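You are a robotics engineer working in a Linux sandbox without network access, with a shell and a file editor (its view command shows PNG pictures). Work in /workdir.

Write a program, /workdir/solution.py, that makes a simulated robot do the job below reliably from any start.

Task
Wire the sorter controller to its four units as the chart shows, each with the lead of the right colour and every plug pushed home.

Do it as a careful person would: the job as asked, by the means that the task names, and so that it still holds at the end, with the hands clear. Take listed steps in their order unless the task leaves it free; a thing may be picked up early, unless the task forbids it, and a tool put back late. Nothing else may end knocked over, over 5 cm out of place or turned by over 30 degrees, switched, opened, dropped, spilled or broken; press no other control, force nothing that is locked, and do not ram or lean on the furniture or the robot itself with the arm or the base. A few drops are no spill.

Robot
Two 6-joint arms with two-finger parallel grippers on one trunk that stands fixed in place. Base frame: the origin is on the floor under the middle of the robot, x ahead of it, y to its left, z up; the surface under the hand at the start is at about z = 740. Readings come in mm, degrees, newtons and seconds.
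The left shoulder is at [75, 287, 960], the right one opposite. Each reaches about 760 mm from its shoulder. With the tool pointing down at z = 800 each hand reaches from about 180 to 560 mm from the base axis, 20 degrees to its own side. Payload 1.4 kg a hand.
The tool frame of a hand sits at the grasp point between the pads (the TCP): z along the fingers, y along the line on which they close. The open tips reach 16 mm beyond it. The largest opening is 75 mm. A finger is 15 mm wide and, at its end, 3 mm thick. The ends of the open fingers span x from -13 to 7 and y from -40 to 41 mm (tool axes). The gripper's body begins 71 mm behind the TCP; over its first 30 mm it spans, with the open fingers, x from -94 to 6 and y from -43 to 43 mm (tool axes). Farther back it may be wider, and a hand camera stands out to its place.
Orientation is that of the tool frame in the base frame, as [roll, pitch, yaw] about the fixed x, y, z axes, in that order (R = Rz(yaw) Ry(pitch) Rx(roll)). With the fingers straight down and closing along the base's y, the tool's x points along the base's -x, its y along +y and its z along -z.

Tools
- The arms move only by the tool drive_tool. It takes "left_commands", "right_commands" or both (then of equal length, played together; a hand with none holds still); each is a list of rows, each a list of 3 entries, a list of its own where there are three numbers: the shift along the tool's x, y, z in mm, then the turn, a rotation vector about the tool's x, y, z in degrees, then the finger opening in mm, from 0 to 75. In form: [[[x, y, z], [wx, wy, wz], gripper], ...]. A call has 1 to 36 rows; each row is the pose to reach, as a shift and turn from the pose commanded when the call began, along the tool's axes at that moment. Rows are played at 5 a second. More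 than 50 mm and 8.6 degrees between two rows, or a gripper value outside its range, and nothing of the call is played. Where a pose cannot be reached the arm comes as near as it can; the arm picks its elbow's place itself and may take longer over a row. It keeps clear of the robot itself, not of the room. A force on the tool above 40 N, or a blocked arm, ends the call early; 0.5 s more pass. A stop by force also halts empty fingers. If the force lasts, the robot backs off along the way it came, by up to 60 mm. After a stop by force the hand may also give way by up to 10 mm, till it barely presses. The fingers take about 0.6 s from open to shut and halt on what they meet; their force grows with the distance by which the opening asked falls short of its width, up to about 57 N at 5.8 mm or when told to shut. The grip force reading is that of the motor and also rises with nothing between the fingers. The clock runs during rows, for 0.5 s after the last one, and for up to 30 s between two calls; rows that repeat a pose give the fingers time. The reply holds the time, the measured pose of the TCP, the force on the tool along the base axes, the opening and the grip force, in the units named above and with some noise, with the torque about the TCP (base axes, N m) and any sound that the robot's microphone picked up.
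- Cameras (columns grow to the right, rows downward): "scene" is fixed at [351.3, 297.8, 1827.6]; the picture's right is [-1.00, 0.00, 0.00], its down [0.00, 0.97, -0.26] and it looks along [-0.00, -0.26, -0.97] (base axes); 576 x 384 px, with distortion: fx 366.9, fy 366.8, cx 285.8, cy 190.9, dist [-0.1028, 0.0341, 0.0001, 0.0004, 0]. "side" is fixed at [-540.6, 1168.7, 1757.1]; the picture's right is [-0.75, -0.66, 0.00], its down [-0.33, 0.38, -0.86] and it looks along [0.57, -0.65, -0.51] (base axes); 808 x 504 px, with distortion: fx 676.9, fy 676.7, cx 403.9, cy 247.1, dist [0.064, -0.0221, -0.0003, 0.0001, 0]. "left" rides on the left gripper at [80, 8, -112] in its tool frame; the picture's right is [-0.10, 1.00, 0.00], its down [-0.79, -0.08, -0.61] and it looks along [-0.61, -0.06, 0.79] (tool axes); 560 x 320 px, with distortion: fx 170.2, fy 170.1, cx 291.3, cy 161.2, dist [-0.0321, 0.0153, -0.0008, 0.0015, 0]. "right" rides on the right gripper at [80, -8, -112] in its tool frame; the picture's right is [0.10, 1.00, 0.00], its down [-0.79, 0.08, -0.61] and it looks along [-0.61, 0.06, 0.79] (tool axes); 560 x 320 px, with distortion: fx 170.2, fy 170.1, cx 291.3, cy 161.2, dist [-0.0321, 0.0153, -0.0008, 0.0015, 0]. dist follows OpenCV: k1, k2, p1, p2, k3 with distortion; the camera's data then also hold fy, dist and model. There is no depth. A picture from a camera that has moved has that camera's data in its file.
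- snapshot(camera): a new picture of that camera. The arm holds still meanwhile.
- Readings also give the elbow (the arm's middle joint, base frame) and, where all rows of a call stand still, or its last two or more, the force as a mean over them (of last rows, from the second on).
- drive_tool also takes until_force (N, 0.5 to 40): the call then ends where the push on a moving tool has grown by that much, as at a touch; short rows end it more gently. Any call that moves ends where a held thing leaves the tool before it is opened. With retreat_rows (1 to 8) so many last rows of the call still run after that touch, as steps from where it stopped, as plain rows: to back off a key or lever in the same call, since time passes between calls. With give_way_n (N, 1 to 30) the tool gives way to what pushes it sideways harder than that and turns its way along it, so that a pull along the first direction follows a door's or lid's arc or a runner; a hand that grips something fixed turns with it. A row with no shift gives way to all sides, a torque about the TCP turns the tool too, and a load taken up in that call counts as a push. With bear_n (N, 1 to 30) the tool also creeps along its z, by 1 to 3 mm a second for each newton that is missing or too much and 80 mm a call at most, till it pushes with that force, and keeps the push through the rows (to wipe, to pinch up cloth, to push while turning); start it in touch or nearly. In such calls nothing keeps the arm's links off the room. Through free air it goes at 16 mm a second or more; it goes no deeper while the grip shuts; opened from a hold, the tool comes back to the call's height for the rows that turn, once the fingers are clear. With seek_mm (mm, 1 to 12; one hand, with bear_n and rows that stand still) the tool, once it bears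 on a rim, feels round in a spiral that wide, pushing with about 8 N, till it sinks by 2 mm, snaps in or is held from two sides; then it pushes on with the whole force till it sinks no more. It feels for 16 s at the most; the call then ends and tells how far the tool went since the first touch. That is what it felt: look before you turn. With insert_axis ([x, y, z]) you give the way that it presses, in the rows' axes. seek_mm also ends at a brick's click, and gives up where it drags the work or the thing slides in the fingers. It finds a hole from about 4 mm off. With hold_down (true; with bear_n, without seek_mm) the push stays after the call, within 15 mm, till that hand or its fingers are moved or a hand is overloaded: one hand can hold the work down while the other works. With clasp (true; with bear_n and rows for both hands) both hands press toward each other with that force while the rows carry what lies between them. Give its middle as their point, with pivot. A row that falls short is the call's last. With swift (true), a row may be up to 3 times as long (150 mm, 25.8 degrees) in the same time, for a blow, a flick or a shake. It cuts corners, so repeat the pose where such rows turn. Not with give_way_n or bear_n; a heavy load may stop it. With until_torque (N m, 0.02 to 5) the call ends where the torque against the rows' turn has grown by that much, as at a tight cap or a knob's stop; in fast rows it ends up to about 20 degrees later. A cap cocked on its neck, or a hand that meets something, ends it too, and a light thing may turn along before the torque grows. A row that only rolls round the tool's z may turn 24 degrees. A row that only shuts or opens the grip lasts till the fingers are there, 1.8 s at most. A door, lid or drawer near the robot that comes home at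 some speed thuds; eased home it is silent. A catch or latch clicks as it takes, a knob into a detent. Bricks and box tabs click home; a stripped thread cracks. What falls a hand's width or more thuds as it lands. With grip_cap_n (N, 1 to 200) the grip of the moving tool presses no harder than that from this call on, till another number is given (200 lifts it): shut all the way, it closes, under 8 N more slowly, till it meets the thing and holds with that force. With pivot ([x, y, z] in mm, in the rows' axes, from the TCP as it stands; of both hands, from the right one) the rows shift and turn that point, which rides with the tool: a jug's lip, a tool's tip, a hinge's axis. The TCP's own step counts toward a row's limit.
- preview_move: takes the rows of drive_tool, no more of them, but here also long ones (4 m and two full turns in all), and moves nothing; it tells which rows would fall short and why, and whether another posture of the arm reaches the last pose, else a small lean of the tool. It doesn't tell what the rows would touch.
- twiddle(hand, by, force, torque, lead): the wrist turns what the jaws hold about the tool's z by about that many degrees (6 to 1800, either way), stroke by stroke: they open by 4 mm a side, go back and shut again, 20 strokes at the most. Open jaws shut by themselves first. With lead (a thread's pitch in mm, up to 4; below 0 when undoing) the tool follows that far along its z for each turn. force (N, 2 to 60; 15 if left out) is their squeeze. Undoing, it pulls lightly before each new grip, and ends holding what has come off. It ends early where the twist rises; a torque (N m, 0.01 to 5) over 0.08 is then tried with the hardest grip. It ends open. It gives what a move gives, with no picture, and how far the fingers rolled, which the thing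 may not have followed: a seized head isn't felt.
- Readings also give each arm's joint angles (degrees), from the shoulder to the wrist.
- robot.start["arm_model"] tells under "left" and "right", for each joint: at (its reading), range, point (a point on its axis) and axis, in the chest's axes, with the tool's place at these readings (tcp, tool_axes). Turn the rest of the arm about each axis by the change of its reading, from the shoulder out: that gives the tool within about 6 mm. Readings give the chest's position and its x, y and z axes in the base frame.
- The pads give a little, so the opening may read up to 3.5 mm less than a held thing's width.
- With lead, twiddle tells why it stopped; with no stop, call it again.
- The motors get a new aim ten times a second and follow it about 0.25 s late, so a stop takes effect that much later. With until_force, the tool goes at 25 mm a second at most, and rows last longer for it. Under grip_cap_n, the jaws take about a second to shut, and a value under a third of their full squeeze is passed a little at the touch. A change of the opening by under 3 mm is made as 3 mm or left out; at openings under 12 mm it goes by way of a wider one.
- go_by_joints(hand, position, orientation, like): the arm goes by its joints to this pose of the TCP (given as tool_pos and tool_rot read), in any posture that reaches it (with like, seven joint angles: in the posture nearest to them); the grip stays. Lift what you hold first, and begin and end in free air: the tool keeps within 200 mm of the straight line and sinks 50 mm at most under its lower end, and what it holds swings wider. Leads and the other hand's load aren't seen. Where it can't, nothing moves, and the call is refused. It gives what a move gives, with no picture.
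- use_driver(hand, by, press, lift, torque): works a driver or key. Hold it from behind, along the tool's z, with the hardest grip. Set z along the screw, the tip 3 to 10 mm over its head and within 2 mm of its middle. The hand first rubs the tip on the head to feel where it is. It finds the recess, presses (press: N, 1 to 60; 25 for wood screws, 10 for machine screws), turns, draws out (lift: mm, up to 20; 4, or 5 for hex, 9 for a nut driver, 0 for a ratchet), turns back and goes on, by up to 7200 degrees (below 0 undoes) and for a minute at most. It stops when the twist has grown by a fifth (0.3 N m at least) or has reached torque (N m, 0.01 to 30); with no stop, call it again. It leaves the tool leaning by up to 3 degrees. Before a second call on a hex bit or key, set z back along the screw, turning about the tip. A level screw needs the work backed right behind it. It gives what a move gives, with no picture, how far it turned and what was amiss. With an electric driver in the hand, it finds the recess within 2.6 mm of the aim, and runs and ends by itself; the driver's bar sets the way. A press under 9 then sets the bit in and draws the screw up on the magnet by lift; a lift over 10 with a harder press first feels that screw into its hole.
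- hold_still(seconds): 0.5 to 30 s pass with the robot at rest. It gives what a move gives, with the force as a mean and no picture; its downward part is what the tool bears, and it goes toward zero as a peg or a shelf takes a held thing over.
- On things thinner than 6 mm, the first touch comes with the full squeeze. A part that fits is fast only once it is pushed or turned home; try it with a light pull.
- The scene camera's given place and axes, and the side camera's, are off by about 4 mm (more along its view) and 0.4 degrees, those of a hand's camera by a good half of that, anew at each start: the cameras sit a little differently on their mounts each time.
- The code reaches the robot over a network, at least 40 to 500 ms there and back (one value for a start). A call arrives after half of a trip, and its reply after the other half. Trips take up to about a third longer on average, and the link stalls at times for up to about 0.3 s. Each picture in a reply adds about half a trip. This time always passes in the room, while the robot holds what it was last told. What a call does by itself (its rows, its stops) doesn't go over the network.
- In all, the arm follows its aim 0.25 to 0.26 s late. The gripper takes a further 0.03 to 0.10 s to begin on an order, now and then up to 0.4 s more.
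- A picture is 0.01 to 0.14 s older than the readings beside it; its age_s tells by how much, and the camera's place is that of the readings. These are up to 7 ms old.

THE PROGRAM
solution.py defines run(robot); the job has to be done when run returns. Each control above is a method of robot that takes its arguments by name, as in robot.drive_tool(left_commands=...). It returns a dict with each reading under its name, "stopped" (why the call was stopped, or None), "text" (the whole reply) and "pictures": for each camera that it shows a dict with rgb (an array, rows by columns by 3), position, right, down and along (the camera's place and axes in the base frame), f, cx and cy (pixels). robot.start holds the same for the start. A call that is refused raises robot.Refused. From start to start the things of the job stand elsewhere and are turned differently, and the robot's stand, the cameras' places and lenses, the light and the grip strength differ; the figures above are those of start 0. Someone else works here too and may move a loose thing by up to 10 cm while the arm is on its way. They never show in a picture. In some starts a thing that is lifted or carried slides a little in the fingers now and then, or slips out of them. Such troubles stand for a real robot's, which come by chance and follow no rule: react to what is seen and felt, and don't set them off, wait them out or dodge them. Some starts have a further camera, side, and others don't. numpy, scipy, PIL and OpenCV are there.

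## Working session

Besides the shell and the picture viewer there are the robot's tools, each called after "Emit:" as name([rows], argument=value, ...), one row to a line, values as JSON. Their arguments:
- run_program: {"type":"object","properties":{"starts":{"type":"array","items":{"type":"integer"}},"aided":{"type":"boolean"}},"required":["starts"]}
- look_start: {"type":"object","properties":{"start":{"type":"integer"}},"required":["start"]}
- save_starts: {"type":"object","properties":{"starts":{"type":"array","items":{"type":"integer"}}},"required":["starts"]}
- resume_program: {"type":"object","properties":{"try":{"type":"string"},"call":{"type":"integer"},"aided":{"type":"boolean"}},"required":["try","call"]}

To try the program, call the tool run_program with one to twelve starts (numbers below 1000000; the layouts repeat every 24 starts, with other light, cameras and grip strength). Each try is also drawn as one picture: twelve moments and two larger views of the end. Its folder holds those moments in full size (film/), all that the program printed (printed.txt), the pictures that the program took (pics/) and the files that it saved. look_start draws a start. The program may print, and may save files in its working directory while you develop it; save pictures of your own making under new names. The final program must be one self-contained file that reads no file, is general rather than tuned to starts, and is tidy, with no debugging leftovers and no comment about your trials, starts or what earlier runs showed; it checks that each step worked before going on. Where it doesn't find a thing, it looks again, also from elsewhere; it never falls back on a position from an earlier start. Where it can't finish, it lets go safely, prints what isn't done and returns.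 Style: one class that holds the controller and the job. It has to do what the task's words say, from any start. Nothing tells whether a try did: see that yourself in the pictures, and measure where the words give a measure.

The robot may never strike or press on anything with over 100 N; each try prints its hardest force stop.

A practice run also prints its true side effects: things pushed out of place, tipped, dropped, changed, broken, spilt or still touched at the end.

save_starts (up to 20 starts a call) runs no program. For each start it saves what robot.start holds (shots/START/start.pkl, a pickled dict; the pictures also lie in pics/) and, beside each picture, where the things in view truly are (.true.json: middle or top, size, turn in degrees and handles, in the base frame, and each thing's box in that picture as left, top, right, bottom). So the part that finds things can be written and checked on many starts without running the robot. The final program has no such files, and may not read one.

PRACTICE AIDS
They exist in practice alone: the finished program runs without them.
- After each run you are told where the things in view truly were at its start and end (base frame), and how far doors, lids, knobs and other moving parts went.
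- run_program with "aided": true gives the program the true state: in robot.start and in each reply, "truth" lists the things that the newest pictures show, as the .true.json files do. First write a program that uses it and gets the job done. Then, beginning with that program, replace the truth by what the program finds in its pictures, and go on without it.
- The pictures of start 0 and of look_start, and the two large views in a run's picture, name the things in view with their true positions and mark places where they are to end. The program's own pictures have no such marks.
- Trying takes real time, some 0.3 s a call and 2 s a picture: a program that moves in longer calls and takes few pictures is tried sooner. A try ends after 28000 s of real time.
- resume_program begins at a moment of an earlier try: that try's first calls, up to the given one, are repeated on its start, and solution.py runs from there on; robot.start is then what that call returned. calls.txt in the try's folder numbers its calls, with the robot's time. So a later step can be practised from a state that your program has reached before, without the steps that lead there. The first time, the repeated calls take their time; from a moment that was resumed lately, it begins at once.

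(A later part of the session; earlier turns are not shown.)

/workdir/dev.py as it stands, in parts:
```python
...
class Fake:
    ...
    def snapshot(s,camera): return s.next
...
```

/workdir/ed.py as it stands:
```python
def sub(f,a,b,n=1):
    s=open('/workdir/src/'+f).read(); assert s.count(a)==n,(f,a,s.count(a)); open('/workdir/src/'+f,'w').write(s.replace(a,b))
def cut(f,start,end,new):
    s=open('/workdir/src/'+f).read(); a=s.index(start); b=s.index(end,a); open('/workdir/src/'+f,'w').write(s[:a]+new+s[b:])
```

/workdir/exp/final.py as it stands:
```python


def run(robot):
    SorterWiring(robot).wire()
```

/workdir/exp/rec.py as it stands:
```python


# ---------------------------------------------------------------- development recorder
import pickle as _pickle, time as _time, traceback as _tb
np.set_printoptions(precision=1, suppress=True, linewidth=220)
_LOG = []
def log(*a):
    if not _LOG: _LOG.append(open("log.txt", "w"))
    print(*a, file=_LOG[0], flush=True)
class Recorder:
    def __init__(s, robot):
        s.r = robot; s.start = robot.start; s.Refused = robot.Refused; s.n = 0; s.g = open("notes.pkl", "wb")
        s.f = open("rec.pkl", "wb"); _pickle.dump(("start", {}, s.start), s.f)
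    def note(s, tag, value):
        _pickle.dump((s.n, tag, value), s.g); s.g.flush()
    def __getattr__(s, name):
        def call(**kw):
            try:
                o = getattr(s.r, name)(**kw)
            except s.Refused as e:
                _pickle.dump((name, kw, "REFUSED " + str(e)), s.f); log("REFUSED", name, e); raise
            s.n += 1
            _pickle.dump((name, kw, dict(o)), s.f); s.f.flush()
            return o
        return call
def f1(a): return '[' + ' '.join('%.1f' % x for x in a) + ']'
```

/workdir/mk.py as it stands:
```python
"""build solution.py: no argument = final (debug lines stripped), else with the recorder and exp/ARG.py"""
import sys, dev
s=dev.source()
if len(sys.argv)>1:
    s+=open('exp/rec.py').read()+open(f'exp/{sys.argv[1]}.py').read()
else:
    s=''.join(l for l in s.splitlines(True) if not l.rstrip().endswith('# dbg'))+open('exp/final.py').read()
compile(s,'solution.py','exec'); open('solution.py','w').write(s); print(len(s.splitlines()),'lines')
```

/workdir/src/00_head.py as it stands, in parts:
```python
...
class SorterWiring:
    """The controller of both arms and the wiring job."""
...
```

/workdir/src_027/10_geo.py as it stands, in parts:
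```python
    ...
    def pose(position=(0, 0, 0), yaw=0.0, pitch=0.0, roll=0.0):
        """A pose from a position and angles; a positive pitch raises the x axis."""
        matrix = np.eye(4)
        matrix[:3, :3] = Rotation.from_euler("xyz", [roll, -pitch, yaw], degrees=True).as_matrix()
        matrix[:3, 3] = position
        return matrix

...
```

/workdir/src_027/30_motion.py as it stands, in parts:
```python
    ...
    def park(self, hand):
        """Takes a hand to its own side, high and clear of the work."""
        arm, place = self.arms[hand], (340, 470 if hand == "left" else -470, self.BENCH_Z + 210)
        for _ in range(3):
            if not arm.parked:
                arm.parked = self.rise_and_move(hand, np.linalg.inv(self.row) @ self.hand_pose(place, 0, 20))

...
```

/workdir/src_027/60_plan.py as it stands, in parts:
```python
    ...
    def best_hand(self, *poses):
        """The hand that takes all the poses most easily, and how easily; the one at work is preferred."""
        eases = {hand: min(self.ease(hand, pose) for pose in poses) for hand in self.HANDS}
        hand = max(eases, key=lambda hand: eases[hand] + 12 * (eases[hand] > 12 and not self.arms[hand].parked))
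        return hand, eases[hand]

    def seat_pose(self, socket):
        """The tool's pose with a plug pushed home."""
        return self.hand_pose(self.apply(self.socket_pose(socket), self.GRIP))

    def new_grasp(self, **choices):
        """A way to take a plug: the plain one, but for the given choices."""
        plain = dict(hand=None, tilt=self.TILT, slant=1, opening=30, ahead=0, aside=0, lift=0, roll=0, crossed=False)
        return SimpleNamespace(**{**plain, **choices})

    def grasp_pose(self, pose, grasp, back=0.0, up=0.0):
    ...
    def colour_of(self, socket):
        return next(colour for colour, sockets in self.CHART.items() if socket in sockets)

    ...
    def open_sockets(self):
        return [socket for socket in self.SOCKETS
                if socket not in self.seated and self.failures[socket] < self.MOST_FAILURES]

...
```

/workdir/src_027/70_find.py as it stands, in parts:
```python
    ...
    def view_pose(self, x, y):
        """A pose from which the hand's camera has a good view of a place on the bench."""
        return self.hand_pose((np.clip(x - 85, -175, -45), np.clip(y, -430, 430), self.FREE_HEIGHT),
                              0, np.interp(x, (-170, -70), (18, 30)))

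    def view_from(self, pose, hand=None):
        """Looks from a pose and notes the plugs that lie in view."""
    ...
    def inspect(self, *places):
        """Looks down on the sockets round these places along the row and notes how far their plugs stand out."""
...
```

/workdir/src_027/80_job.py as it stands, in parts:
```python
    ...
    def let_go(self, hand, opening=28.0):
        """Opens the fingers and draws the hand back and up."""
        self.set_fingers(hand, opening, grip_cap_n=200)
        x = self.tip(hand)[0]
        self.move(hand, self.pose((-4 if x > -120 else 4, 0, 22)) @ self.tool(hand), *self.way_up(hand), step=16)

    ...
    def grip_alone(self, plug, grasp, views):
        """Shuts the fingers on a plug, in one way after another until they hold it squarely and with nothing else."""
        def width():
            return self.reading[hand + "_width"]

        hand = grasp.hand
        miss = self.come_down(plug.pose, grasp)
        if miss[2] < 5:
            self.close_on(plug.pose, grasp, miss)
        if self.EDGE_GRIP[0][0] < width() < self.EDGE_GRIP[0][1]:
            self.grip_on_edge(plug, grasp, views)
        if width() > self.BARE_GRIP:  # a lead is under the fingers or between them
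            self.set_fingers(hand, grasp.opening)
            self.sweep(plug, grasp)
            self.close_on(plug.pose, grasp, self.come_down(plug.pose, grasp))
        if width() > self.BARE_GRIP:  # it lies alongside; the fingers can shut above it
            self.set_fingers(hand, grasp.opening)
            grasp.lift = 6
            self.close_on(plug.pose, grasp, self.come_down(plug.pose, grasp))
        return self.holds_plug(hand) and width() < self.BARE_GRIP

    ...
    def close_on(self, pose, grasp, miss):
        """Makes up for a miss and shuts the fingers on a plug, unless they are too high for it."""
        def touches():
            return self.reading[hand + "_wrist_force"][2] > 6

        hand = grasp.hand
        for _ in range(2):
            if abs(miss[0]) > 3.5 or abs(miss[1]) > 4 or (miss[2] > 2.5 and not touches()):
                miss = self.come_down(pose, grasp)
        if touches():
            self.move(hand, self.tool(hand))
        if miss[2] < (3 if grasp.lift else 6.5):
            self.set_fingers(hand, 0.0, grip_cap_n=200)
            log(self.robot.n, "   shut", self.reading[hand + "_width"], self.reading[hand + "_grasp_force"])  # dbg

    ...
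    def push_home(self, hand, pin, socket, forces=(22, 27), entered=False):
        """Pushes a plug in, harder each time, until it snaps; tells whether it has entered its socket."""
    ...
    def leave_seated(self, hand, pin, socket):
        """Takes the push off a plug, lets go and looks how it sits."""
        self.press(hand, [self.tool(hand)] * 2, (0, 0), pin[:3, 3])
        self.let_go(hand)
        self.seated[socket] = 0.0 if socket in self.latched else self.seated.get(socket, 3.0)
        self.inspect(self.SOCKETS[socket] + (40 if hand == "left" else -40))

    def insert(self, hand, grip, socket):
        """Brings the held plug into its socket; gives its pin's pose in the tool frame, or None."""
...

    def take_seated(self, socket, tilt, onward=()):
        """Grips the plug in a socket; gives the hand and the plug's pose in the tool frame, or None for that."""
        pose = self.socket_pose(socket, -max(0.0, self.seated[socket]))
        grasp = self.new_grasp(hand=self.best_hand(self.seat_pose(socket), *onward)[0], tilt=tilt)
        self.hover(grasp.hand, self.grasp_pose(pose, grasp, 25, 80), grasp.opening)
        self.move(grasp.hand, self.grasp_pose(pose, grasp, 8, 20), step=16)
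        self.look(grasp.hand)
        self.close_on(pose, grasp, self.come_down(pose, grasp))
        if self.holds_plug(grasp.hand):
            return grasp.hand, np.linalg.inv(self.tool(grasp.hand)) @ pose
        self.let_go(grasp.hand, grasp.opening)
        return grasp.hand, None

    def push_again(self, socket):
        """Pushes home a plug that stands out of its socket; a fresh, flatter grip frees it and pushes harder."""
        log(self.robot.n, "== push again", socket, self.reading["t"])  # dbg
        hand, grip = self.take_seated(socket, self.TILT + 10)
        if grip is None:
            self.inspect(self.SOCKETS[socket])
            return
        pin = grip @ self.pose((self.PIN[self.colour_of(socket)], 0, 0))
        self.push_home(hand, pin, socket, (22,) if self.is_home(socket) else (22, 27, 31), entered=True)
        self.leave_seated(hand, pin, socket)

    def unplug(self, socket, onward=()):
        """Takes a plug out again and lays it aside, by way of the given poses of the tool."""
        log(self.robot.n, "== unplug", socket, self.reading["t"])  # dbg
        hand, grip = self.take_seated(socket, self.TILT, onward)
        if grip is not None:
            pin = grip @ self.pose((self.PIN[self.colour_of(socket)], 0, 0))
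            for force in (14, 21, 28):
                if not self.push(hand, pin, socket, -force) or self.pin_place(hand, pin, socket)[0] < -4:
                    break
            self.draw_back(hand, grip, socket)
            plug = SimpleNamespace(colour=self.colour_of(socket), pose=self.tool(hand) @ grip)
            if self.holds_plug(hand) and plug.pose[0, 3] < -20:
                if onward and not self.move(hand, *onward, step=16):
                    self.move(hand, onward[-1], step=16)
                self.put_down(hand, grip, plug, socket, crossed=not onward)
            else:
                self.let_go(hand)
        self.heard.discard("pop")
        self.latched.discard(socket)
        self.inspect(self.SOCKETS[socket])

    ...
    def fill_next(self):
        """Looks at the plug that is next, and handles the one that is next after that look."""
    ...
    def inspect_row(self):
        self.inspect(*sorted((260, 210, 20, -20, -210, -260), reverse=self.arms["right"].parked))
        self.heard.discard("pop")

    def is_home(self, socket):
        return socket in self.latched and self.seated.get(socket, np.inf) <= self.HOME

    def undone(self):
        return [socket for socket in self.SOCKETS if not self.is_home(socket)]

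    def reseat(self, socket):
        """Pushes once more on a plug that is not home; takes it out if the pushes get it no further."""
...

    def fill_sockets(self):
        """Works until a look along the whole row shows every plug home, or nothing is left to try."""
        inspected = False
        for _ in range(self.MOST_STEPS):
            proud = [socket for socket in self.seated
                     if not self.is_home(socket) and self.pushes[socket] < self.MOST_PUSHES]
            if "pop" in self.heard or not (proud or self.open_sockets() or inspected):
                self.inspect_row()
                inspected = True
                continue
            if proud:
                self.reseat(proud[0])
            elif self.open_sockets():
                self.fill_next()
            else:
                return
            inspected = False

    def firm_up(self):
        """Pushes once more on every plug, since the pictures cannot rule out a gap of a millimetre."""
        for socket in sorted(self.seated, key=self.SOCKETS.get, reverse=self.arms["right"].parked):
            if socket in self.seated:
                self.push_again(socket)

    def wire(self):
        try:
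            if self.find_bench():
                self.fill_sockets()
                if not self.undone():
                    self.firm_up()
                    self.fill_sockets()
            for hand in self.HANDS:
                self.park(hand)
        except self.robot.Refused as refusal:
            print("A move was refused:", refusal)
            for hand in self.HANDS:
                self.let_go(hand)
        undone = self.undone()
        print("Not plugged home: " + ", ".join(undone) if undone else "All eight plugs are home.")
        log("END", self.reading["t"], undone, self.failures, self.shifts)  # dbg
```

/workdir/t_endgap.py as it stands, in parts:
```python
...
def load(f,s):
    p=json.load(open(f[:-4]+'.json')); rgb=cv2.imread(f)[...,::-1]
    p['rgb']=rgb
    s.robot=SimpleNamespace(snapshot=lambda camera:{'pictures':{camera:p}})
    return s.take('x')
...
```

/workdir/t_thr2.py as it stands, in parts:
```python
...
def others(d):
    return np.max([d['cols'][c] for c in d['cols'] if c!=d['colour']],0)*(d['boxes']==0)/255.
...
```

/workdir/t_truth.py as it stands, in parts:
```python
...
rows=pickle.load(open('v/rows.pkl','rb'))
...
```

```bash
cd /workdir && python3 - <<'E'
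from ed import *
sub('60_plan.py','''        plain = dict(hand=None, tilt=self.TILT, slant=1, opening=30, ahead=0, aside=0, lift=0, roll=0, crossed=False)
''','''        plain = dict(hand=None, tilt=self.TILT, slant=1, opening=30, ahead=0, aside=0, lift=0, roll=0,
                     crossed=False, too_high=6.5)
''')
sub('80_job.py','''            grasp.lift = 6
''','''            grasp.lift, grasp.too_high = 6, 3
''')
sub('80_job.py','''        if miss[2] < (3 if grasp.lift else 6.5):
''','''        if miss[2] < grasp.too_high:
''')
sub('80_job.py','''    def take_seated(self, socket, tilt, onward=()):
''','''    def take_seated(self, socket, onward=(), **choices):
''')
sub('80_job.py','''self.best_hand(self.seat_pose(socket), *onward)[0], tilt=tilt)''','''self.best_hand(self.seat_pose(socket), *onward)[0], **choices)''')
sub('80_job.py','''self.take_seated(socket, self.TILT, onward)''','''self.take_seated(socket, onward)''')
cut('80_job.py','    def push_again(self, socket):','    def unplug(self','''    def push_again(self, socket):
        """Pushes on a plug in its socket with a fresh, flatter grip; one that seems home is left if leads cover it."""
        log(self.robot.n, "== push again", socket, self.reading["t"])  # dbg
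        home = self.is_home(socket)
        hand, grip = self.take_seated(socket, tilt=self.TILT + 10, too_high=2.5 if home else 6.5)
        if grip is not None and home and self.reading[hand + "_width"] > self.BARE_GRIP:
            self.let_go(hand)
            grip = None
        if grip is None:
            self.inspect(self.SOCKETS[socket])
            return
        pin = grip @ self.pose((self.PIN[self.colour_of(socket)], 0, 0))
        self.push_home(hand, pin, socket, (22,) if home else (22, 27, 31), entered=True)
        self.leave_seated(hand, pin, socket)

''')
cut('80_job.py','    def fill_sockets(self):','    def firm_up(self','''    def fill_sockets(self):
        """Works until a look along the whole row shows every plug home, or nothing is left to try.

        Tells whether it had to handle any plug.
        """
        inspected = handled = False
        for _ in range(self.MOST_STEPS):
            proud = [socket for socket in self.seated
                     if not self.is_home(socket) and self.pushes[socket] < self.MOST_PUSHES]
            if "pop" in self.heard or not (proud or self.open_sockets() or inspected):
                self.inspect_row()
                inspected = True
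                continue
            if proud:
                self.reseat(proud[0])
            elif self.open_sockets():
                self.fill_next()
                handled = True
            else:
                break
            inspected = False
        return handled

'''.replace("Tells whether it had to handle any plug.","Tells whether it had to move loose plugs, whose leads may have tugged at the others."))
sub('80_job.py','''                self.fill_sockets()
                if not self.undone():
                    self.firm_up()
                    self.fill_sockets()
''','''                handled = self.fill_sockets()
                for _ in range(2):
                    if handled and not self.undone():
                        self.firm_up()
                        handled = self.fill_sockets()
''')
E
diff -r src_027 src; python3 - <<'E'
import sys; sys.path.insert(0,'/workdir')
import pickle
r=pickle.load(open('/workdir/v/rows.pkl','rb')); print(type(r)); print(r[176%24] if not isinstance(r,dict) else r.get(176%24))
E
grep -n "def row_of" -A14 t_truth.py
```

```text
diff -r src_027/60_plan.py src/60_plan.py
55c55,56
<         plain = dict(hand=None, tilt=self.TILT, slant=1, opening=30, ahead=0, aside=0, lift=0, roll=0, crossed=False)
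---
>         plain = dict(hand=None, tilt=self.TILT, slant=1, opening=30, ahead=0, aside=0, lift=0, roll=0,
>                      crossed=False, too_high=6.5)
diff -r src_027/80_job.py src/80_job.py
56c56
<             grasp.lift = 6
---
>             grasp.lift, grasp.too_high = 6, 3
106c106
<         if miss[2] < (3 if grasp.lift else 6.5):
---
>         if miss[2] < grasp.too_high:
344c344
<     def take_seated(self, socket, tilt, onward=()):
---
>     def take_seated(self, socket, onward=(), **choices):
347c347
<         grasp = self.new_grasp(hand=self.best_hand(self.seat_pose(socket), *onward)[0], tilt=tilt)
---
>         grasp = self.new_grasp(hand=self.best_hand(self.seat_pose(socket), *onward)[0], **choices)
358c358
<         """Pushes home a plug that stands out of its socket; a fresh, flatter grip frees it and pushes harder."""
---
>         """Pushes on a plug in its socket with a fresh, flatter grip; one that seems home is left if leads cover it."""
360c360,364
<         hand, grip = self.take_seated(socket, self.TILT + 10)
---
>         home = self.is_home(socket)
>         hand, grip = self.take_seated(socket, tilt=self.TILT + 10, too_high=2.5 if home else 6.5)
>         if grip is not None and home and self.reading[hand + "_width"] > self.BARE_GRIP:
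>             self.let_go(hand)
>             grip = None
365c369
<         self.push_home(hand, pin, socket, (22,) if self.is_home(socket) else (22, 27, 31), entered=True)
---
>         self.push_home(hand, pin, socket, (22,) if home else (22, 27, 31), entered=True)
371c375
<         hand, grip = self.take_seated(socket, self.TILT, onward)
---
>         hand, grip = self.take_seated(socket, onward)
502,503c506,510
<         """Works until a look along the whole row shows every plug home, or nothing is left to try."""
<         inspected = False
---
>         """Works until a look along the whole row shows every plug home, or nothing is left to try.
> 
>         Tells whether it had to move loose plugs, whose leads may have tugged at the others.
>         """
>         inspected = handled = False
514a522
>                 handled = True
516c524
<                 return
---
>                 break
517a526
>         return handled
528,531c537,541
<                 self.fill_sockets()
<                 if not self.undone():
<                     self.firm_up()
<                     self.fill_sockets()
---
>                 handled = self.fill_sockets()
>                 for _ in range(2):
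>                     if handled and not self.undone():
>                         self.firm_up()
>                         handled = self.fill_sockets()
<class 'dict'>
(483, 54.6)
13:def row_of(run):
14-    s=int(run.split('start')[1].split('_')[0])%24; return rows[s]
15-if __name__=='__main__':
16-    run=sys.argv[1]; R=records(run); row=row_of(run); cols=sys.argv[2]; lo,hi=(int(sys.argv[3]),int(sys.argv[4])) if len(sys.argv)>3 else (0,9999)
17-    last=[]
18-    for n,(name,kw,o) in enumerate(R):
19-        if isinstance(o,str): continue
20-        new=[]
21-        for c,f,a,p in plugs(o,row):
22-            if c[0] not in cols: continue
23-            if not any(c==c2 and np.abs(f-f2).max()<1.3 and abs(a-a2)<2.5 for c2,f2,a2,p2 in last):
24-                new.append('%s(%.0f,%.0f,%.0f|%d,%d)'%(c[0],*f,a,p))
25-                same=[i for i,x in enumerate(last) if x[0]==c]
26-                if len(same)>=2: last.pop(min(same,key=lambda i:np.linalg.norm(last[i][1]-f)))
27-                last.append((c,f,a,p))
```

```bash
cd /workdir && cat > exp/res.py <<'E'
def run(robot):
    J = SorterWiring(Recorder(robot))
    J.row = J.pose((483, 54.6, 740))
    def truth():
        v = J.robot.snapshot(camera="left")
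        return [(t["name"], t["centre"]) for t in v["truth"] if "plug" in t["name"]]
    try:
        for h in J.HANDS: J.arms[h].adrift = True
        for h in J.HANDS: J.park(h)
        J.view_from(J.view_pose(-90, 100), "left")
        J.inspect(20, -20)
        log("seated", J.seated, truth())
        for s in "ABCD":
            J.seated[s] = 0.0; J.latched.add(s)
        J.push_again("B")
        log("after", J.seated, truth())
        J.push_again("C")
        log("END", J.seated, truth())
    except Exception:
        log(_tb.format_exc()); raise
E
python3 mk.py res
```

```text
1760 lines
```

Emit:
resume_program(try="067_start176", call=348, aided=true)

```text
start 176: the program ran to its end; ended at 626 s after 36 calls; force stops 0; side effects: none; picture: runs/068_start176/film.png
truly, at the start (base frame, mm): yellow lead middle [281.0, 267.0, 743.0]; yellow plug middle [377.0, 459.0, 747.0], turned -92.0 degrees; yellow plug middle [363.0, 69.0, 747.0], turned -92.0 degrees; red lead middle [443.0, 324.0, 743.0]; red plug middle [546.0, 444.0, 747.0], turned -107.0 degrees; red plug middle [459.0, 167.0, 747.0], turned -107.0 degrees; white lead middle [366.0, -167.0, 743.0]; white plug middle [456.0, 27.0, 747.0], turned -91.0 degrees; white plug middle [450.0, -363.0, 747.0], turned -91.0 degrees; blue lead middle [346.0, -54.0, 748.0]; blue plug middle [435.0, 77.0, 747.0], turned -102.0 degrees; blue plug middle [376.0, -207.0, 747.0], turned -102.0 degrees
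truly, at the end (base frame, mm): yellow lead middle [348.0, 210.0, 756.0]; yellow plug middle [476.0, 345.0, 778.0], turned -90.0 degrees; yellow plug middle [475.0, 80.0, 777.0], turned -90.0 degrees; red lead middle [440.0, 108.0, 779.0]; red plug middle [474.0, 240.0, 778.0], turned -89.0 degrees; red plug middle [474.0, -20.0, 778.0], turned -92.0 degrees; white lead middle [419.0, -42.0, 763.0]; white plug middle [473.0, 129.0, 778.0], turned -88.0 degrees; white plug middle [474.0, -131.0, 778.0], turned -88.0 degrees; blue lead middle [403.0, -105.0, 764.0]; blue plug middle [475.0, 30.0, 777.0], turned -91.0 degrees; blue plug middle [475.0, -235.0, 778.0], turned -90.0 degrees; bearing ball middle [397.0, -563.0, 761.0], turned -90.0 degrees; bearing ball middle [439.0, -563.0, 761.0], turned -90.0 degrees; bearing ball middle [397.0, -605.0, 761.0], turned -90.0 degrees; sorting cup middle [493.0, -485.0, 762.0], turned -90.0 degrees
```

```bash
cd /workdir && cut -c1-330 runs/068_start176/log.txt
```

```text
6 view left [-177.1 111.2 99.6] 0.70
8    seat A 0.0 0.73 1.00 row 0.67
8    seat B -0.0 0.76 -0.08 row 0.67
8    seat C 0.2 0.78 1.00 row 0.67
8    seat D -0.6 0.71 1.00 row 0.67
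10    seat A -0.5 0.74 1.00 row 0.66
10    seat B -0.2 0.65 -0.12 row 0.66
10    seat C 0.6 0.76 1.00 row 0.66
10    seat D -0.7 0.87 1.00 row 0.66
seated {'A': np.float64(-0.20829324043742345), 'B': np.float64(-0.043868785567496286), 'C': np.float64(0.37393440745748724), 'D': np.float64(-0.656797542699944)} [('yellow plug', [476.0, 345.0, 778.0]), ('yellow plug', [475.0, 80.0, 777.0]), ('red plug', [474.0, 240.0, 778.0]), ('red plug', [474.0, -20.0, 778.0]), ('white plug',
11 == push again B 589.4
16    miss [0.3 -1.1 3.6] [-3.7, 1.7, 3.0]
18    miss [1.0 -0.3 3.6] [-3.0, 0.0, 4.6]
20    miss [0.9 -0.2 3.4] [-2.7, 0.9, 4.5]
24    seat A -0.9 0.76 1.00 row 0.67
24    seat B -0.3 0.67 -0.24 row 0.67
24    seat C 0.0 0.68 1.00 row 0.67
after {'A': np.float64(-0.9044765683579907), 'B': np.float64(-0.2938689348672323), 'C': np.float64(0.02078463292276301), 'D': 0.0} [('yellow plug', [476.0, 345.0, 778.0]), ('yellow plug', [475.0, 80.0, 777.0]), ('red plug', [474.0, 240.0, 778.0]), ('red plug', [474.0, -20.0, 778.0]), ('white plug', [473.0, 129.0, 778.0]), ('whit
25 == push again C 608.2
30    miss [-1.3 1.7 -1.2] [-2.2, 1.3, 1.0]
31    shut 15.6 53.9
35    seat B 5.7 0.58 -0.09 row 0.66
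35    seat C -0.2 0.72 1.00 row 0.66
35    seat D -1.3 0.70 1.00 row 0.66
END {'A': np.float64(-0.9044765683579907), 'B': np.float64(5.685162583210412), 'C': np.float64(-0.20706562747891366), 'D': np.float64(-1.2922658078916973)} [('yellow plug', [476.0, 345.0, 778.0]), ('yellow plug', [475.0, 80.0, 777.0]), ('red plug', [474.0, 240.0, 778.0]), ('red plug', [474.0, -20.0, 778.0]), ('white plug', [473.
```

```bash
cd /workdir && python3 mk.py && python3 t_tidy.py; cp solution.py v/final_028.py; rm -rf src_028; cp -r src src_028; md5sum solution.py; diff v/final_027.py solution.py; awk 'length>120' solution.py | wc -l; python3 -m pyflakes solution.py 2>/dev/null | head; grep -n "take_seated(" solution.py
```

```text
1689 lines
left 1271             return np.log(self.cross_edges(view, fit[0]) + 0.025).sum() + fit[1] - odds
unused __init__
local plug_edges {'_reach'}
size fit 33
3f672659a31424666842838f21e159ff  solution.py
837c837,838
<         plain = dict(hand=None, tilt=self.TILT, slant=1, opening=30, ahead=0, aside=0, lift=0, roll=0, crossed=False)
---
>         plain = dict(hand=None, tilt=self.TILT, slant=1, opening=30, ahead=0, aside=0, lift=0, roll=0,
>                      crossed=False, too_high=6.5)
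1210c1211
<             grasp.lift = 6
---
>             grasp.lift, grasp.too_high = 6, 3
1257c1258
<         if miss[2] < (3 if grasp.lift else 6.5):
---
>         if miss[2] < grasp.too_high:
1484c1485
<     def take_seated(self, socket, tilt, onward=()):
---
>     def take_seated(self, socket, onward=(), **choices):
1487c1488
<         grasp = self.new_grasp(hand=self.best_hand(self.seat_pose(socket), *onward)[0], tilt=tilt)
---
>         grasp = self.new_grasp(hand=self.best_hand(self.seat_pose(socket), *onward)[0], **choices)
1498,1499c1499,1504
<         """Pushes home a plug that stands out of its socket; a fresh, flatter grip frees it and pushes harder."""
<         hand, grip = self.take_seated(socket, self.TILT + 10)
---
>         """Pushes on a plug in its socket with a fresh, flatter grip; one that seems home is left if leads cover it."""
>         home = self.is_home(socket)
>         hand, grip = self.take_seated(socket, tilt=self.TILT + 10, too_high=2.5 if home else 6.5)
>         if grip is not None and home and self.reading[hand + "_width"] > self.BARE_GRIP:
>             self.let_go(hand)
>             grip = None
1504c1509
<         self.push_home(hand, pin, socket, (22,) if self.is_home(socket) else (22, 27, 31), entered=True)
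---
>         self.push_home(hand, pin, socket, (22,) if home else (22, 27, 31), entered=True)
1509c1514
<         hand, grip = self.take_seated(socket, self.TILT, onward)
---
>         hand, grip = self.take_seated(socket, onward)
1637,1638c1642,1646
<         """Works until a look along the whole row shows every plug home, or nothing is left to try."""
<         inspected = False
---
>         """Works until a look along the whole row shows every plug home, or nothing is left to try.
> 
>         Tells whether it had to move loose plugs, whose leads may have tugged at the others.
>         """
>         inspected = handled = False
1649a1658
>                 handled = True
1651c1660
<                 return
---
>                 break
1652a1662
>         return handled
1663,1666c1673,1677
<                 self.fill_sockets()
<                 if not self.undone():
<                     self.firm_up()
<                     self.fill_sockets()
---
>                 handled = self.fill_sockets()
>                 for _ in range(2):
>                     if handled and not self.undone():
>                         self.firm_up()
>                         handled = self.fill_sockets()
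0
1485:    def take_seated(self, socket, onward=(), **choices):
1501:        hand, grip = self.take_seated(socket, tilt=self.TILT + 10, too_high=2.5 if home else 6.5)
1514:        hand, grip = self.take_seated(socket, onward)
```

Emit:
run_program(starts=[184,185,186,187,188,189,190,191,192,193,194,200], aided=false)

```text
start 184: the program ran to its end; ended at 574 s after 350 calls; force stops 0; side effects: none; picture: runs/069_start184/film.png
truly, at the start (base frame, mm): yellow lead middle [347.0, 290.0, 743.0]; yellow plug middle [468.0, 467.0, 747.0], turned -100.0 degrees; yellow plug middle [403.0, 82.0, 747.0], turned -100.0 degrees; red lead middle [408.0, 210.0, 748.0]; red plug middle [470.0, 353.0, 747.0], turned -91.0 degrees; red plug middle [465.0, 63.0, 747.0], turned -91.0 degrees; white lead middle [374.0, -47.0, 743.0]; white plug middle [482.0, 137.0, 747.0], turned -96.0 degrees; white plug middle [439.0, -250.0, 747.0], turned -96.0 degrees; blue lead middle [453.0, -218.0, 743.0]; blue plug middle [501.0, -68.0, 747.0], turned -84.0 degrees; blue plug middle [530.0, -356.0, 747.0], turned -84.0 degrees
truly, at the end (base frame, mm): yellow lead middle [398.0, 211.0, 757.0]; yellow plug middle [526.0, 345.0, 778.0], turned -90.0 degrees; yellow plug middle [525.0, 80.0, 778.0], turned -90.0 degrees; red lead middle [466.0, 114.0, 761.0]; red plug middle [524.0, 240.0, 778.0], turned -90.0 degrees; red plug middle [523.0, -21.0, 778.0], turned -89.0 degrees; white lead middle [397.0, 2.0, 755.0]; white plug middle [524.0, 130.0, 777.0], turned -90.0 degrees; white plug middle [524.0, -130.0, 778.0], turned -90.0 degrees; blue lead middle [450.0, -102.0, 759.0]; blue plug middle [526.0, 30.0, 778.0], turned -90.0 degrees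; blue plug middle [525.0, -235.0, 778.0], turned -90.0 degrees; bearing ball middle [447.0, -563.0, 761.0], turned -90.0 degrees; bearing ball middle [447.0, -605.0, 761.0], turned -90.0 degrees; bearing ball middle [489.0, -563.0, 761.0], turned -90.0 degrees; bearing ball middle [489.0, -605.0, 761.0], turned -90.0 degrees
All eight plugs are home.

start 185: the program ran to its end; ended at 628 s after 369 calls; force stops 0; side effects: none; picture: runs/069_start185/film.png
truly, at the start (base frame, mm): yellow lead middle [370.0, 317.0, 743.0]; yellow plug middle [473.0, 503.0, 747.0], turned -94.0 degrees; yellow plug middle [441.0, 114.0, 747.0], turned -95.0 degrees; red lead middle [320.0, 243.0, 744.0]; red plug middle [442.0, 336.0, 747.0], turned -122.0 degrees; red plug middle [316.0, 89.0, 747.0], turned -112.0 degrees; white lead middle [315.0, -31.0, 743.0]; white plug middle [409.0, 165.0, 747.0], turned -96.0 degrees; white plug middle [372.0, -223.0, 747.0], turned -96.0 degrees; blue lead middle [358.0, -180.0, 743.0]; blue plug middle [377.0, -17.0, 747.0], turned -71.0 degrees; blue plug middle [473.0, -291.0, 747.0], turned -71.0 degrees
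truly, at the end (base frame, mm): yellow lead middle [349.0, 266.0, 755.0]; yellow plug middle [476.0, 395.0, 778.0], turned -90.0 degrees; yellow plug middle [476.0, 130.0, 778.0], turned -90.0 degrees; red lead middle [393.0, 159.0, 765.0]; red plug middle [474.0, 290.0, 778.0], turned -90.0 degrees; red plug middle [474.0, 30.0, 778.0], turned -90.0 degrees; white lead middle [359.0, 18.0, 757.0]; white plug middle [474.0, 180.0, 778.0], turned -90.0 degrees; white plug middle [474.0, -80.0, 778.0], turned -90.0 degrees; blue lead middle [394.0, -57.0, 765.0]; blue plug middle [476.0, 80.0, 778.0], turned -90.0 degrees; blue plug middle [475.0, -185.0, 778.0], turned -90.0 degrees; bearing ball middle [397.0, -513.0, 761.0], turned -90.0 degrees; bearing ball middle [397.0, -555.0, 761.0], turned -90.0 degrees; bearing ball middle [439.0, -513.0, 761.0], turned -90.0 degrees; bearing ball middle [439.0, -555.0, 761.0], turned -90.0 degrees
All eight plugs are home.

start 186: the program ran to its end; ended at 632 s after 424 calls; force stops 0; side effects: none; picture: runs/069_start186/film.png
truly, at the start (base frame, mm): yellow lead middle [330.0, 200.0, 743.0]; yellow plug middle [456.0, 373.0, 747.0], turned -102.0 degrees; yellow plug middle [378.0, -9.0, 747.0], turned -102.0 degrees; red lead middle [370.0, 182.0, 743.0]; red plug middle [435.0, 327.0, 747.0], turned -91.0 degrees; red plug middle [431.0, 37.0, 747.0], turned -91.0 degrees; white lead middle [424.0, -271.0, 745.0]; white plug middle [446.0, -47.0, 747.0], turned -73.0 degrees; white plug middle [562.0, -419.0, 747.0], turned -73.0 degrees; blue lead middle [367.0, -303.0, 743.0]; blue plug middle [370.0, -145.0, 747.0], turned -67.0 degrees; blue plug middle [483.0, -412.0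, 747.0], turned -67.0 degrees; wiring chart middle [695.0, -36.0, 873.0], turned -85.0 degrees
truly, at the end (base frame, mm): yellow lead middle [354.0, 99.0, 756.0]; yellow plug middle [476.0, 245.0, 778.0], turned -90.0 degrees; yellow plug middle [476.0, -20.0, 778.0], turned -90.0 degrees; red lead middle [397.0, 14.0, 765.0]; red plug middle [474.0, 140.0, 778.0], turned -90.0 degrees; red plug middle [474.0, -120.0, 778.0], turned -90.0 degrees; white lead middle [349.0, -119.0, 758.0]; white plug middle [474.0, 30.0, 778.0], turned -90.0 degrees; white plug middle [474.0, -230.0, 778.0], turned -89.0 degrees; blue lead middle [400.0, -203.0, 759.0]; blue plug middle [476.0, -70.0, 778.0], turned -90.0 degrees; blue plug middle [475.0, -335.0, 778.0], turned -90.0 degrees; bearing ball middle [397.0, -663.0, 761.0], turned -90.0 degrees; sorting cup middle [493.0, -585.0, 762.0], turned -90.0 degrees; bearing ball middle [439.0, -663.0, 761.0], turned -90.0 degrees; bearing ball middle [397.0, -705.0, 761.0], turned -90.0 degrees
All eight plugs are home.

start 187: the program ran to its end; ended at 640 s after 410 calls; force stops 0; side effects: none; picture: runs/069_start187/film.png
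truly, at the start (base frame, mm): yellow lead middle [363.0, 182.0, 743.0]; yellow plug middle [435.0, 384.0, 747.0], turned -85.0 degrees; yellow plug middle [468.0, -5.0, 747.0], turned -85.0 degrees; red lead middle [421.0, 200.0, 743.0]; red plug middle [477.0, 347.0, 747.0], turned -87.0 degrees; red plug middle [490.0, 58.0, 747.0], turned -87.0 degrees; white lead middle [329.0, -224.0, 741.0]; white plug middle [460.0, -56.0, 747.0], turned -104.0 degrees; white plug middle [366.0, -434.0, 747.0], turned -104.0 degrees; blue lead middle [461.0, -319.0, 743.0]; blue plug middle [463.0, -160.0, 747.0], turned -67.0 degrees; blue plug middle [577.0, -427.0, 747.0], turned -67.0 degrees; hand wheel middle [418.0, 735.0, 748.0], turned -90.0 degrees; scrap tray middle [608.0, 530.0, 755.0], turned -90.0 degrees
truly, at the end (base frame, mm): yellow lead middle [399.0, 117.0, 755.0]; yellow plug middle [526.0, 245.0, 778.0], turned -90.0 degrees; yellow plug middle [526.0, -20.0, 778.0], turned -90.0 degrees; red lead middle [444.0, 9.0, 765.0]; red plug middle [524.0, 140.0, 777.0], turned -90.0 degrees; red plug middle [524.0, -120.0, 778.0], turned -90.0 degrees; white lead middle [397.0, -99.0, 757.0]; white plug middle [524.0, 30.0, 778.0], turned -90.0 degrees; white plug middle [524.0, -230.0, 778.0], turned -90.0 degrees; blue lead middle [449.0, -203.0, 759.0]; blue plug middle [526.0, -70.0, 778.0], turned -90.0 degrees; blue plug middle [525.0, -335.0, 778.0], turned -90.0 degrees; bearing ball middle [447.0, -663.0, 761.0], turned -90.0 degrees; bearing ball middle [489.0, -663.0, 761.0], turned -90.0 degrees; sorting cup middle [543.0, -585.0, 762.0], turned -90.0 degrees; bearing ball middle [447.0, -705.0, 761.0], turned -90.0 degrees
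All eight plugs are home.

start 188: the program ran to its end; ended at 697 s after 360 calls; force stops 0; side effects: none; picture: runs/069_start188/film.png
truly, at the start (base frame, mm): yellow lead middle [335.0, 225.0, 743.0]; yellow plug middle [429.0, 418.0, 747.0], turned -91.0 degrees; yellow plug middle [419.0, 28.0, 747.0], turned -91.0 degrees; red lead middle [422.0, 160.0, 743.0]; red plug middle [455.0, 314.0, 747.0], turned -79.0 degrees; red plug middle [513.0, 30.0, 747.0], turned -79.0 degrees; white lead middle [362.0, -220.0, 743.0]; white plug middle [472.0, -37.0, 747.0], turned -97.0 degrees; white plug middle [426.0, -424.0, 747.0], turned -97.0 degrees; blue lead middle [374.0, -226.0, 743.0]; blue plug middle [438.0, -81.0, 747.0], turned -90.0 degrees; blue plug middle [440.0, -371.0, 747.0], turned -90.0 degrees
truly, at the end (base frame, mm): yellow lead middle [399.0, 170.0, 755.0]; yellow plug middle [526.0, 295.0, 778.0], turned -91.0 degrees; yellow plug middle [526.0, 30.0, 778.0], turned -90.0 degrees; red lead middle [444.0, 59.0, 766.0]; red plug middle [524.0, 190.0, 778.0], turned -91.0 degrees; red plug middle [524.0, -70.0, 778.0], turned -89.0 degrees; white lead middle [453.0, -71.0, 760.0]; white plug middle [524.0, 80.0, 778.0], turned -91.0 degrees; white plug middle [524.0, -180.0, 778.0], turned -89.0 degrees; blue lead middle [449.0, -153.0, 758.0]; blue plug middle [525.0, -20.0, 778.0], turned -90.0 degrees; blue plug middle [525.0, -285.0, 778.0], turned -90.0 degrees; bearing ball middle [447.0, -613.0, 761.0], turned -90.0 degrees; bearing ball middle [489.0, -613.0, 761.0], turned -90.0 degrees; bearing ball middle [447.0, -655.0, 761.0], turned -90.0 degrees; sorting cup middle [543.0, -535.0,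 762.0], turned -90.0 degrees
All eight plugs are home.

start 189: the program ran to its end; ended at 605 s after 365 calls; force stops 0; side effects: none; picture: runs/069_start189/film.png
truly, at the start (base frame, mm): yellow lead middle [402.0, 199.0, 743.0]; yellow plug middle [526.0, 373.0, 747.0], turned -101.0 degrees; yellow plug middle [453.0, -10.0, 747.0], turned -101.0 degrees; red lead middle [423.0, 202.0, 743.0]; red plug middle [525.0, 323.0, 747.0], turned -107.0 degrees; red plug middle [442.0, 45.0, 747.0], turned -107.0 degrees; white lead middle [338.0, -317.0, 742.0]; white plug middle [380.0, -107.0, 747.0], turned -77.0 degrees; white plug middle [466.0, -488.0, 747.0], turned -77.0 degrees; blue lead middle [444.0, -326.0, 743.0]; blue plug middle [477.0, -171.0, 747.0], turned -78.0 degrees; blue plug middle [537.0, -455.0, 747.0], turned -78.0 degrees; bearing ball middle [447.0, -663.0, 761.0], turned -90.0 degrees; bearing ball middle [447.0, -705.0, 761.0], turned -90.0 degrees; bearing ball middle [489.0, -663.0, 761.0], turned -90.0 degrees; sorting cup middle [543.0, -585.0, 762.0], turned -90.0 degrees
truly, at the end (base frame, mm): yellow lead middle [398.0, 113.0, 755.0]; yellow plug middle [526.0, 245.0, 778.0], turned -90.0 degrees; yellow plug middle [526.0, -20.0, 778.0], turned -90.0 degrees; red lead middle [444.0, 11.0, 765.0]; red plug middle [524.0, 140.0, 778.0], turned -91.0 degrees; red plug middle [524.0, -120.0, 778.0], turned -90.0 degrees; white lead middle [397.0, -99.0, 756.0]; white plug middle [524.0, 30.0, 778.0], turned -90.0 degrees; white plug middle [524.0, -230.0, 778.0], turned -90.0 degrees; blue lead middle [449.0, -203.0, 759.0]; blue plug middle [526.0, -70.0, 778.0], turned -90.0 degrees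; blue plug middle [525.0, -335.0, 778.0], turned -90.0 degrees; bearing ball middle [447.0, -663.0, 761.0], turned -90.0 degrees; sorting cup middle [543.0, -585.0, 762.0], turned -90.0 degrees; bearing ball middle [489.0, -663.0, 761.0], turned -90.0 degrees; bearing ball middle [447.0, -705.0, 761.0], turned -90.0 degrees
All eight plugs are home.

start 190: the program ran to its end; ended at 763 s after 421 calls; force stops 1, the hardest at 40 N; side effects: none; picture: runs/069_start190/film.png
truly, at the start (base frame, mm): yellow lead middle [305.0, 229.0, 711.0]; yellow plug middle [392.0, 409.0, 750.0], turned -93.0 degrees; yellow plug middle [373.0, 22.0, 750.0], turned -111.0 degrees; red lead middle [485.0, 258.0, 743.0]; red plug middle [607.0, 359.0, 747.0], turned -117.0 degrees; red plug middle [476.0, 100.0, 747.0], turned -117.0 degrees; white lead middle [392.0, -253.0, 743.0]; white plug middle [423.0, -28.0, 747.0], turned -74.0 degrees; white plug middle [532.0, -402.0, 747.0], turned -74.0 degrees; blue lead middle [396.0, -225.0, 743.0]; blue plug middle [477.0, -88.0, 747.0], turned -96.0 degrees; blue plug middle [444.0, -376.0, 747.0], turned -96.0 degrees
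truly, at the end (base frame, mm): yellow lead middle [400.0, 155.0, 755.0]; yellow plug middle [526.0, 295.0, 778.0], turned -90.0 degrees; yellow plug middle [526.0, 30.0, 778.0], turned -90.0 degrees; red lead middle [444.0, 61.0, 767.0]; red plug middle [524.0, 190.0, 778.0], turned -91.0 degrees; red plug middle [524.0, -70.0, 778.0], turned -90.0 degrees; white lead middle [398.0, -73.0, 758.0]; white plug middle [524.0, 80.0, 778.0], turned -90.0 degrees; white plug middle [524.0, -180.0, 778.0], turned -90.0 degrees; blue lead middle [450.0, -152.0, 758.0]; blue plug middle [525.0, -20.0, 778.0], turned -90.0 degrees; blue plug middle [525.0, -285.0, 778.0], turned -90.0 degrees; bearing ball middle [447.0, -613.0, 761.0], turned -90.0 degrees; bearing ball middle [489.0, -613.0, 761.0], turned -90.0 degrees; sorting cup middle [543.0, -535.0, 762.0], turned -90.0 degrees; bearing ball middle [447.0, -655.0, 761.0], turned -90.0 degrees
All eight plugs are home.

start 191: the program ran to its end; ended at 694 s after 396 calls; force stops 0; side effects: none; picture: runs/069_start191/film.png
truly, at the start (base frame, mm): yellow lead middle [347.0, 209.0, 743.0]; yellow plug middle [416.0, 411.0, 747.0], turned -84.0 degrees; yellow plug middle [455.0, 23.0, 747.0], turned -84.0 degrees; red lead middle [365.0, 206.0, 743.0]; red plug middle [387.0, 362.0, 747.0], turned -75.0 degrees; red plug middle [464.0, 82.0, 747.0], turned -75.0 degrees; white lead middle [320.0, -221.0, 743.0]; white plug middle [418.0, -31.0, 747.0], turned -93.0 degrees; white plug middle [396.0, -420.0, 747.0], turned -93.0 degrees; blue lead middle [432.0, -277.0, 743.0]; blue plug middle [445.0, -119.0, 747.0], turned -70.0 degrees; blue plug middle [542.0, -392.0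, 747.0], turned -70.0 degrees
truly, at the end (base frame, mm): yellow lead middle [349.0, 169.0, 755.0]; yellow plug middle [476.0, 295.0, 778.0], turned -90.0 degrees; yellow plug middle [476.0, 30.0, 778.0], turned -90.0 degrees; red lead middle [397.0, 61.0, 764.0]; red plug middle [473.0, 190.0, 778.0], turned -93.0 degrees; red plug middle [473.0, -70.0, 777.0], turned -90.0 degrees; white lead middle [346.0, -50.0, 756.0]; white plug middle [473.0, 80.0, 777.0], turned -90.0 degrees; white plug middle [474.0, -180.0, 778.0], turned -90.0 degrees; blue lead middle [399.0, -153.0, 759.0]; blue plug middle [476.0, -20.0, 778.0], turned -90.0 degrees; blue plug middle [475.0, -285.0, 778.0], turned -90.0 degrees; bearing ball middle [397.0, -613.0, 761.0], turned -90.0 degrees; sorting cup middle [493.0, -535.0, 762.0], turned -90.0 degrees; bearing ball middle [439.0, -613.0, 761.0], turned -90.0 degrees; bearing ball middle [397.0, -655.0, 761.0], turned -90.0 degrees
All eight plugs are home.

start 192: the program ran to its end; ended at 608 s after 391 calls; force stops 0; side effects: none; picture: runs/069_start192/film.png
truly, at the start (base frame, mm): yellow lead middle [353.0, 197.0, 743.0]; yellow plug middle [455.0, 386.0, 747.0], turned -94.0 degrees; yellow plug middle [429.0, -3.0, 747.0], turned -94.0 degrees; red lead middle [392.0, 200.0, 743.0]; red plug middle [458.0, 343.0, 747.0], turned -91.0 degrees; red plug middle [451.0, 53.0, 747.0], turned -91.0 degrees; white lead middle [414.0, -306.0, 743.0]; white plug middle [458.0, -80.0, 747.0], turned -78.0 degrees; white plug middle [538.0, -462.0, 747.0], turned -78.0 degrees; blue lead middle [430.0, -294.0, 743.0]; blue plug middle [530.0, -171.0, 747.0], turned -105.0 degrees;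 blue plug middle [454.0, -451.0, 747.0], turned -105.0 degrees
truly, at the end (base frame, mm): yellow lead middle [377.0, 121.0, 764.0]; yellow plug middle [476.0, 245.0, 778.0], turned -90.0 degrees; yellow plug middle [475.0, -20.0, 778.0], turned -91.0 degrees; red lead middle [394.0, 10.0, 766.0]; red plug middle [474.0, 140.0, 778.0], turned -90.0 degrees; red plug middle [474.0, -120.0, 778.0], turned -90.0 degrees; white lead middle [355.0, -134.0, 755.0]; white plug middle [474.0, 30.0, 778.0], turned -90.0 degrees; white plug middle [474.0, -230.0, 778.0], turned -89.0 degrees; blue lead middle [399.0, -203.0, 761.0]; blue plug middle [475.0, -70.0, 778.0], turned -90.0 degrees; blue plug middle [475.0, -335.0, 778.0], turned -90.0 degrees; sorting cup middle [493.0, -585.0, 762.0], turned -90.0 degrees; bearing ball middle [397.0, -663.0, 761.0], turned -90.0 degrees; bearing ball middle [439.0, -663.0, 761.0], turned -90.0 degrees; bearing ball middle [397.0, -705.0, 761.0], turned -90.0 degrees
All eight plugs are home.

start 193: the program ran to its end; ended at 630 s after 389 calls; force stops 0; side effects: none; picture: runs/069_start193/film.png
truly, at the start (base frame, mm): yellow lead middle [309.0, 313.0, 716.0]; yellow plug middle [405.0, 492.0, 749.0], turned -95.0 degrees; yellow plug middle [371.0, 103.0, 750.0], turned -112.0 degrees; red lead middle [442.0, 374.0, 743.0]; red plug middle [548.0, 491.0, 747.0], turned -109.0 degrees; red plug middle [454.0, 217.0, 747.0], turned -109.0 degrees; white lead middle [463.0, -142.0, 743.0]; white plug middle [510.0, 67.0, 747.0], turned -79.0 degrees; white plug middle [587.0, -316.0, 747.0], turned -79.0 degrees; blue lead middle [510.0, -148.0, 743.0]; blue plug middle [502.0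, 14.0, 747.0], turned -63.0 degrees; blue plug middle [635.0, -243.0, 747.0], turned -63.0 degrees; bearing ball middle [447.0, -555.0, 761.0], turned -90.0 degrees; ball rest middle [468.0, -555.0, 747.0], turned -90.0 degrees; bearing ball middle [447.0, -597.0, 761.0], turned -90.0 degrees; sorting cup middle [543.0, -435.0, 762.0], turned -90.0 degrees
truly, at the end (base frame, mm): yellow lead middle [398.0, 264.0, 755.0]; yellow plug middle [526.0, 395.0, 778.0], turned -90.0 degrees; yellow plug middle [526.0, 130.0, 778.0], turned -90.0 degrees; red lead middle [443.0, 159.0, 769.0]; red plug middle [524.0, 290.0, 778.0], turned -89.0 degrees; red plug middle [524.0, 30.0, 778.0], turned -90.0 degrees; white lead middle [398.0, 39.0, 756.0]; white plug middle [524.0, 180.0, 778.0], turned -90.0 degrees; white plug middle [524.0, -80.0, 778.0], turned -90.0 degrees; blue lead middle [448.0, -57.0, 759.0]; blue plug middle [526.0, 80.0, 778.0], turned -90.0 degrees; blue plug middle [525.0, -185.0, 778.0], turned -90.0 degrees; bearing ball middle [447.0, -513.0, 761.0], turned -90.0 degrees; bearing ball middle [447.0, -555.0, 761.0], turned -90.0 degrees; bearing ball middle [489.0, -513.0, 761.0], turned -90.0 degrees; bearing ball middle [447.0, -597.0, 761.0], turned -90.0 degrees
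All eight plugs are home.

start 194: the program ran to its end; ended at 623 s after 413 calls; force stops 1, the hardest at 40 N; side effects: none; picture: runs/069_start194/film.png
truly, at the start (base frame, mm): yellow lead middle [332.0, 160.0, 743.0]; yellow plug middle [441.0, 344.0, 747.0], turned -96.0 degrees; yellow plug middle [400.0, -44.0, 747.0], turned -96.0 degrees; red lead middle [387.0, 143.0, 743.0]; red plug middle [447.0, 289.0, 747.0], turned -89.0 degrees; red plug middle [452.0, -1.0, 747.0], turned -89.0 degrees; white lead middle [304.0, -298.0, 713.0]; white plug middle [404.0, -121.0, 749.0], turned -97.0 degrees; white plug middle [355.0, -509.0, 752.0], turned -115.0 degrees; blue lead middle [394.0, -271.0, 743.0]; blue plug middle [498.0, -151.0, 747.0], turned -107.0 degrees; blue plug middle [413.0, -429.0, 747.0], turned -107.0 degrees
truly, at the end (base frame, mm): yellow lead middle [398.0, 62.0, 756.0]; yellow plug middle [526.0, 195.0, 778.0], turned -90.0 degrees; yellow plug middle [525.0, -70.0, 778.0], turned -90.0 degrees; red lead middle [447.0, -40.0, 759.0]; red plug middle [524.0, 90.0, 778.0], turned -91.0 degrees; red plug middle [523.0, -170.0, 778.0], turned -90.0 degrees; white lead middle [398.0, -156.0, 757.0]; white plug middle [524.0, -20.0, 778.0], turned -90.0 degrees; white plug middle [524.0, -280.0, 778.0], turned -90.0 degrees; blue lead middle [449.0, -253.0, 757.0]; blue plug middle [526.0, -120.0, 778.0], turned -90.0 degrees; blue plug middle [525.0, -385.0, 778.0], turned -90.0 degrees; hand wheel middle [418.0, 685.0, 748.0], turned -90.0 degrees; scrap tray middle [608.0, 480.0, 755.0], turned -90.0 degrees; bearing ball middle [447.0, -713.0, 761.0], turned -90.0 degrees; sorting cup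 middle [543.0, -635.0, 762.0], turned -90.0 degrees
All eight plugs are home.

start 200: the program ran to its end; ended at 578 s after 338 calls; force stops 1, the hardest at 40 N; side effects: none; picture: runs/069_start200/film.png
truly, at the start (base frame, mm): yellow lead middle [281.0, 267.0, 743.0]; yellow plug middle [377.0, 459.0, 747.0], turned -92.0 degrees; yellow plug middle [363.0, 69.0, 747.0], turned -92.0 degrees; red lead middle [443.0, 324.0, 743.0]; red plug middle [546.0, 444.0, 747.0], turned -107.0 degrees; red plug middle [459.0, 167.0, 747.0], turned -107.0 degrees; white lead middle [366.0, -167.0, 743.0]; white plug middle [456.0, 27.0, 747.0], turned -91.0 degrees; white plug middle [450.0, -363.0, 747.0], turned -91.0 degrees; blue lead middle [346.0, -54.0, 748.0]; blue plug middle [435.0, 77.0, 747.0], turned -102.0 degrees; blue plug middle [376.0, -207.0, 747.0], turned -102.0 degrees
truly, at the end (base frame, mm): yellow lead middle [348.0, 212.0, 757.0]; yellow plug middle [476.0, 345.0, 778.0], turned -90.0 degrees; yellow plug middle [475.0, 80.0, 778.0], turned -89.0 degrees; red lead middle [393.0, 108.0, 771.0]; red plug middle [474.0, 240.0, 778.0], turned -89.0 degrees; red plug middle [474.0, -20.0, 778.0], turned -90.0 degrees; white lead middle [347.0, 0.0, 756.0]; white plug middle [474.0, 130.0, 778.0], turned -90.0 degrees; white plug middle [474.0, -130.0, 778.0], turned -89.0 degrees; blue lead middle [401.0, -108.0, 761.0]; blue plug middle [476.0, 30.0, 778.0], turned -90.0 degrees; blue plug middle [475.0, -235.0, 778.0], turned -90.0 degrees; bearing ball middle [397.0, -563.0, 761.0], turned -90.0 degrees; bearing ball middle [439.0, -563.0, 761.0], turned -90.0 degrees; sorting cup middle [493.0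, -485.0, 762.0], turned -90.0 degrees; bearing ball middle [397.0, -605.0, 761.0], turned -90.0 degrees
All eight plugs are home.
```

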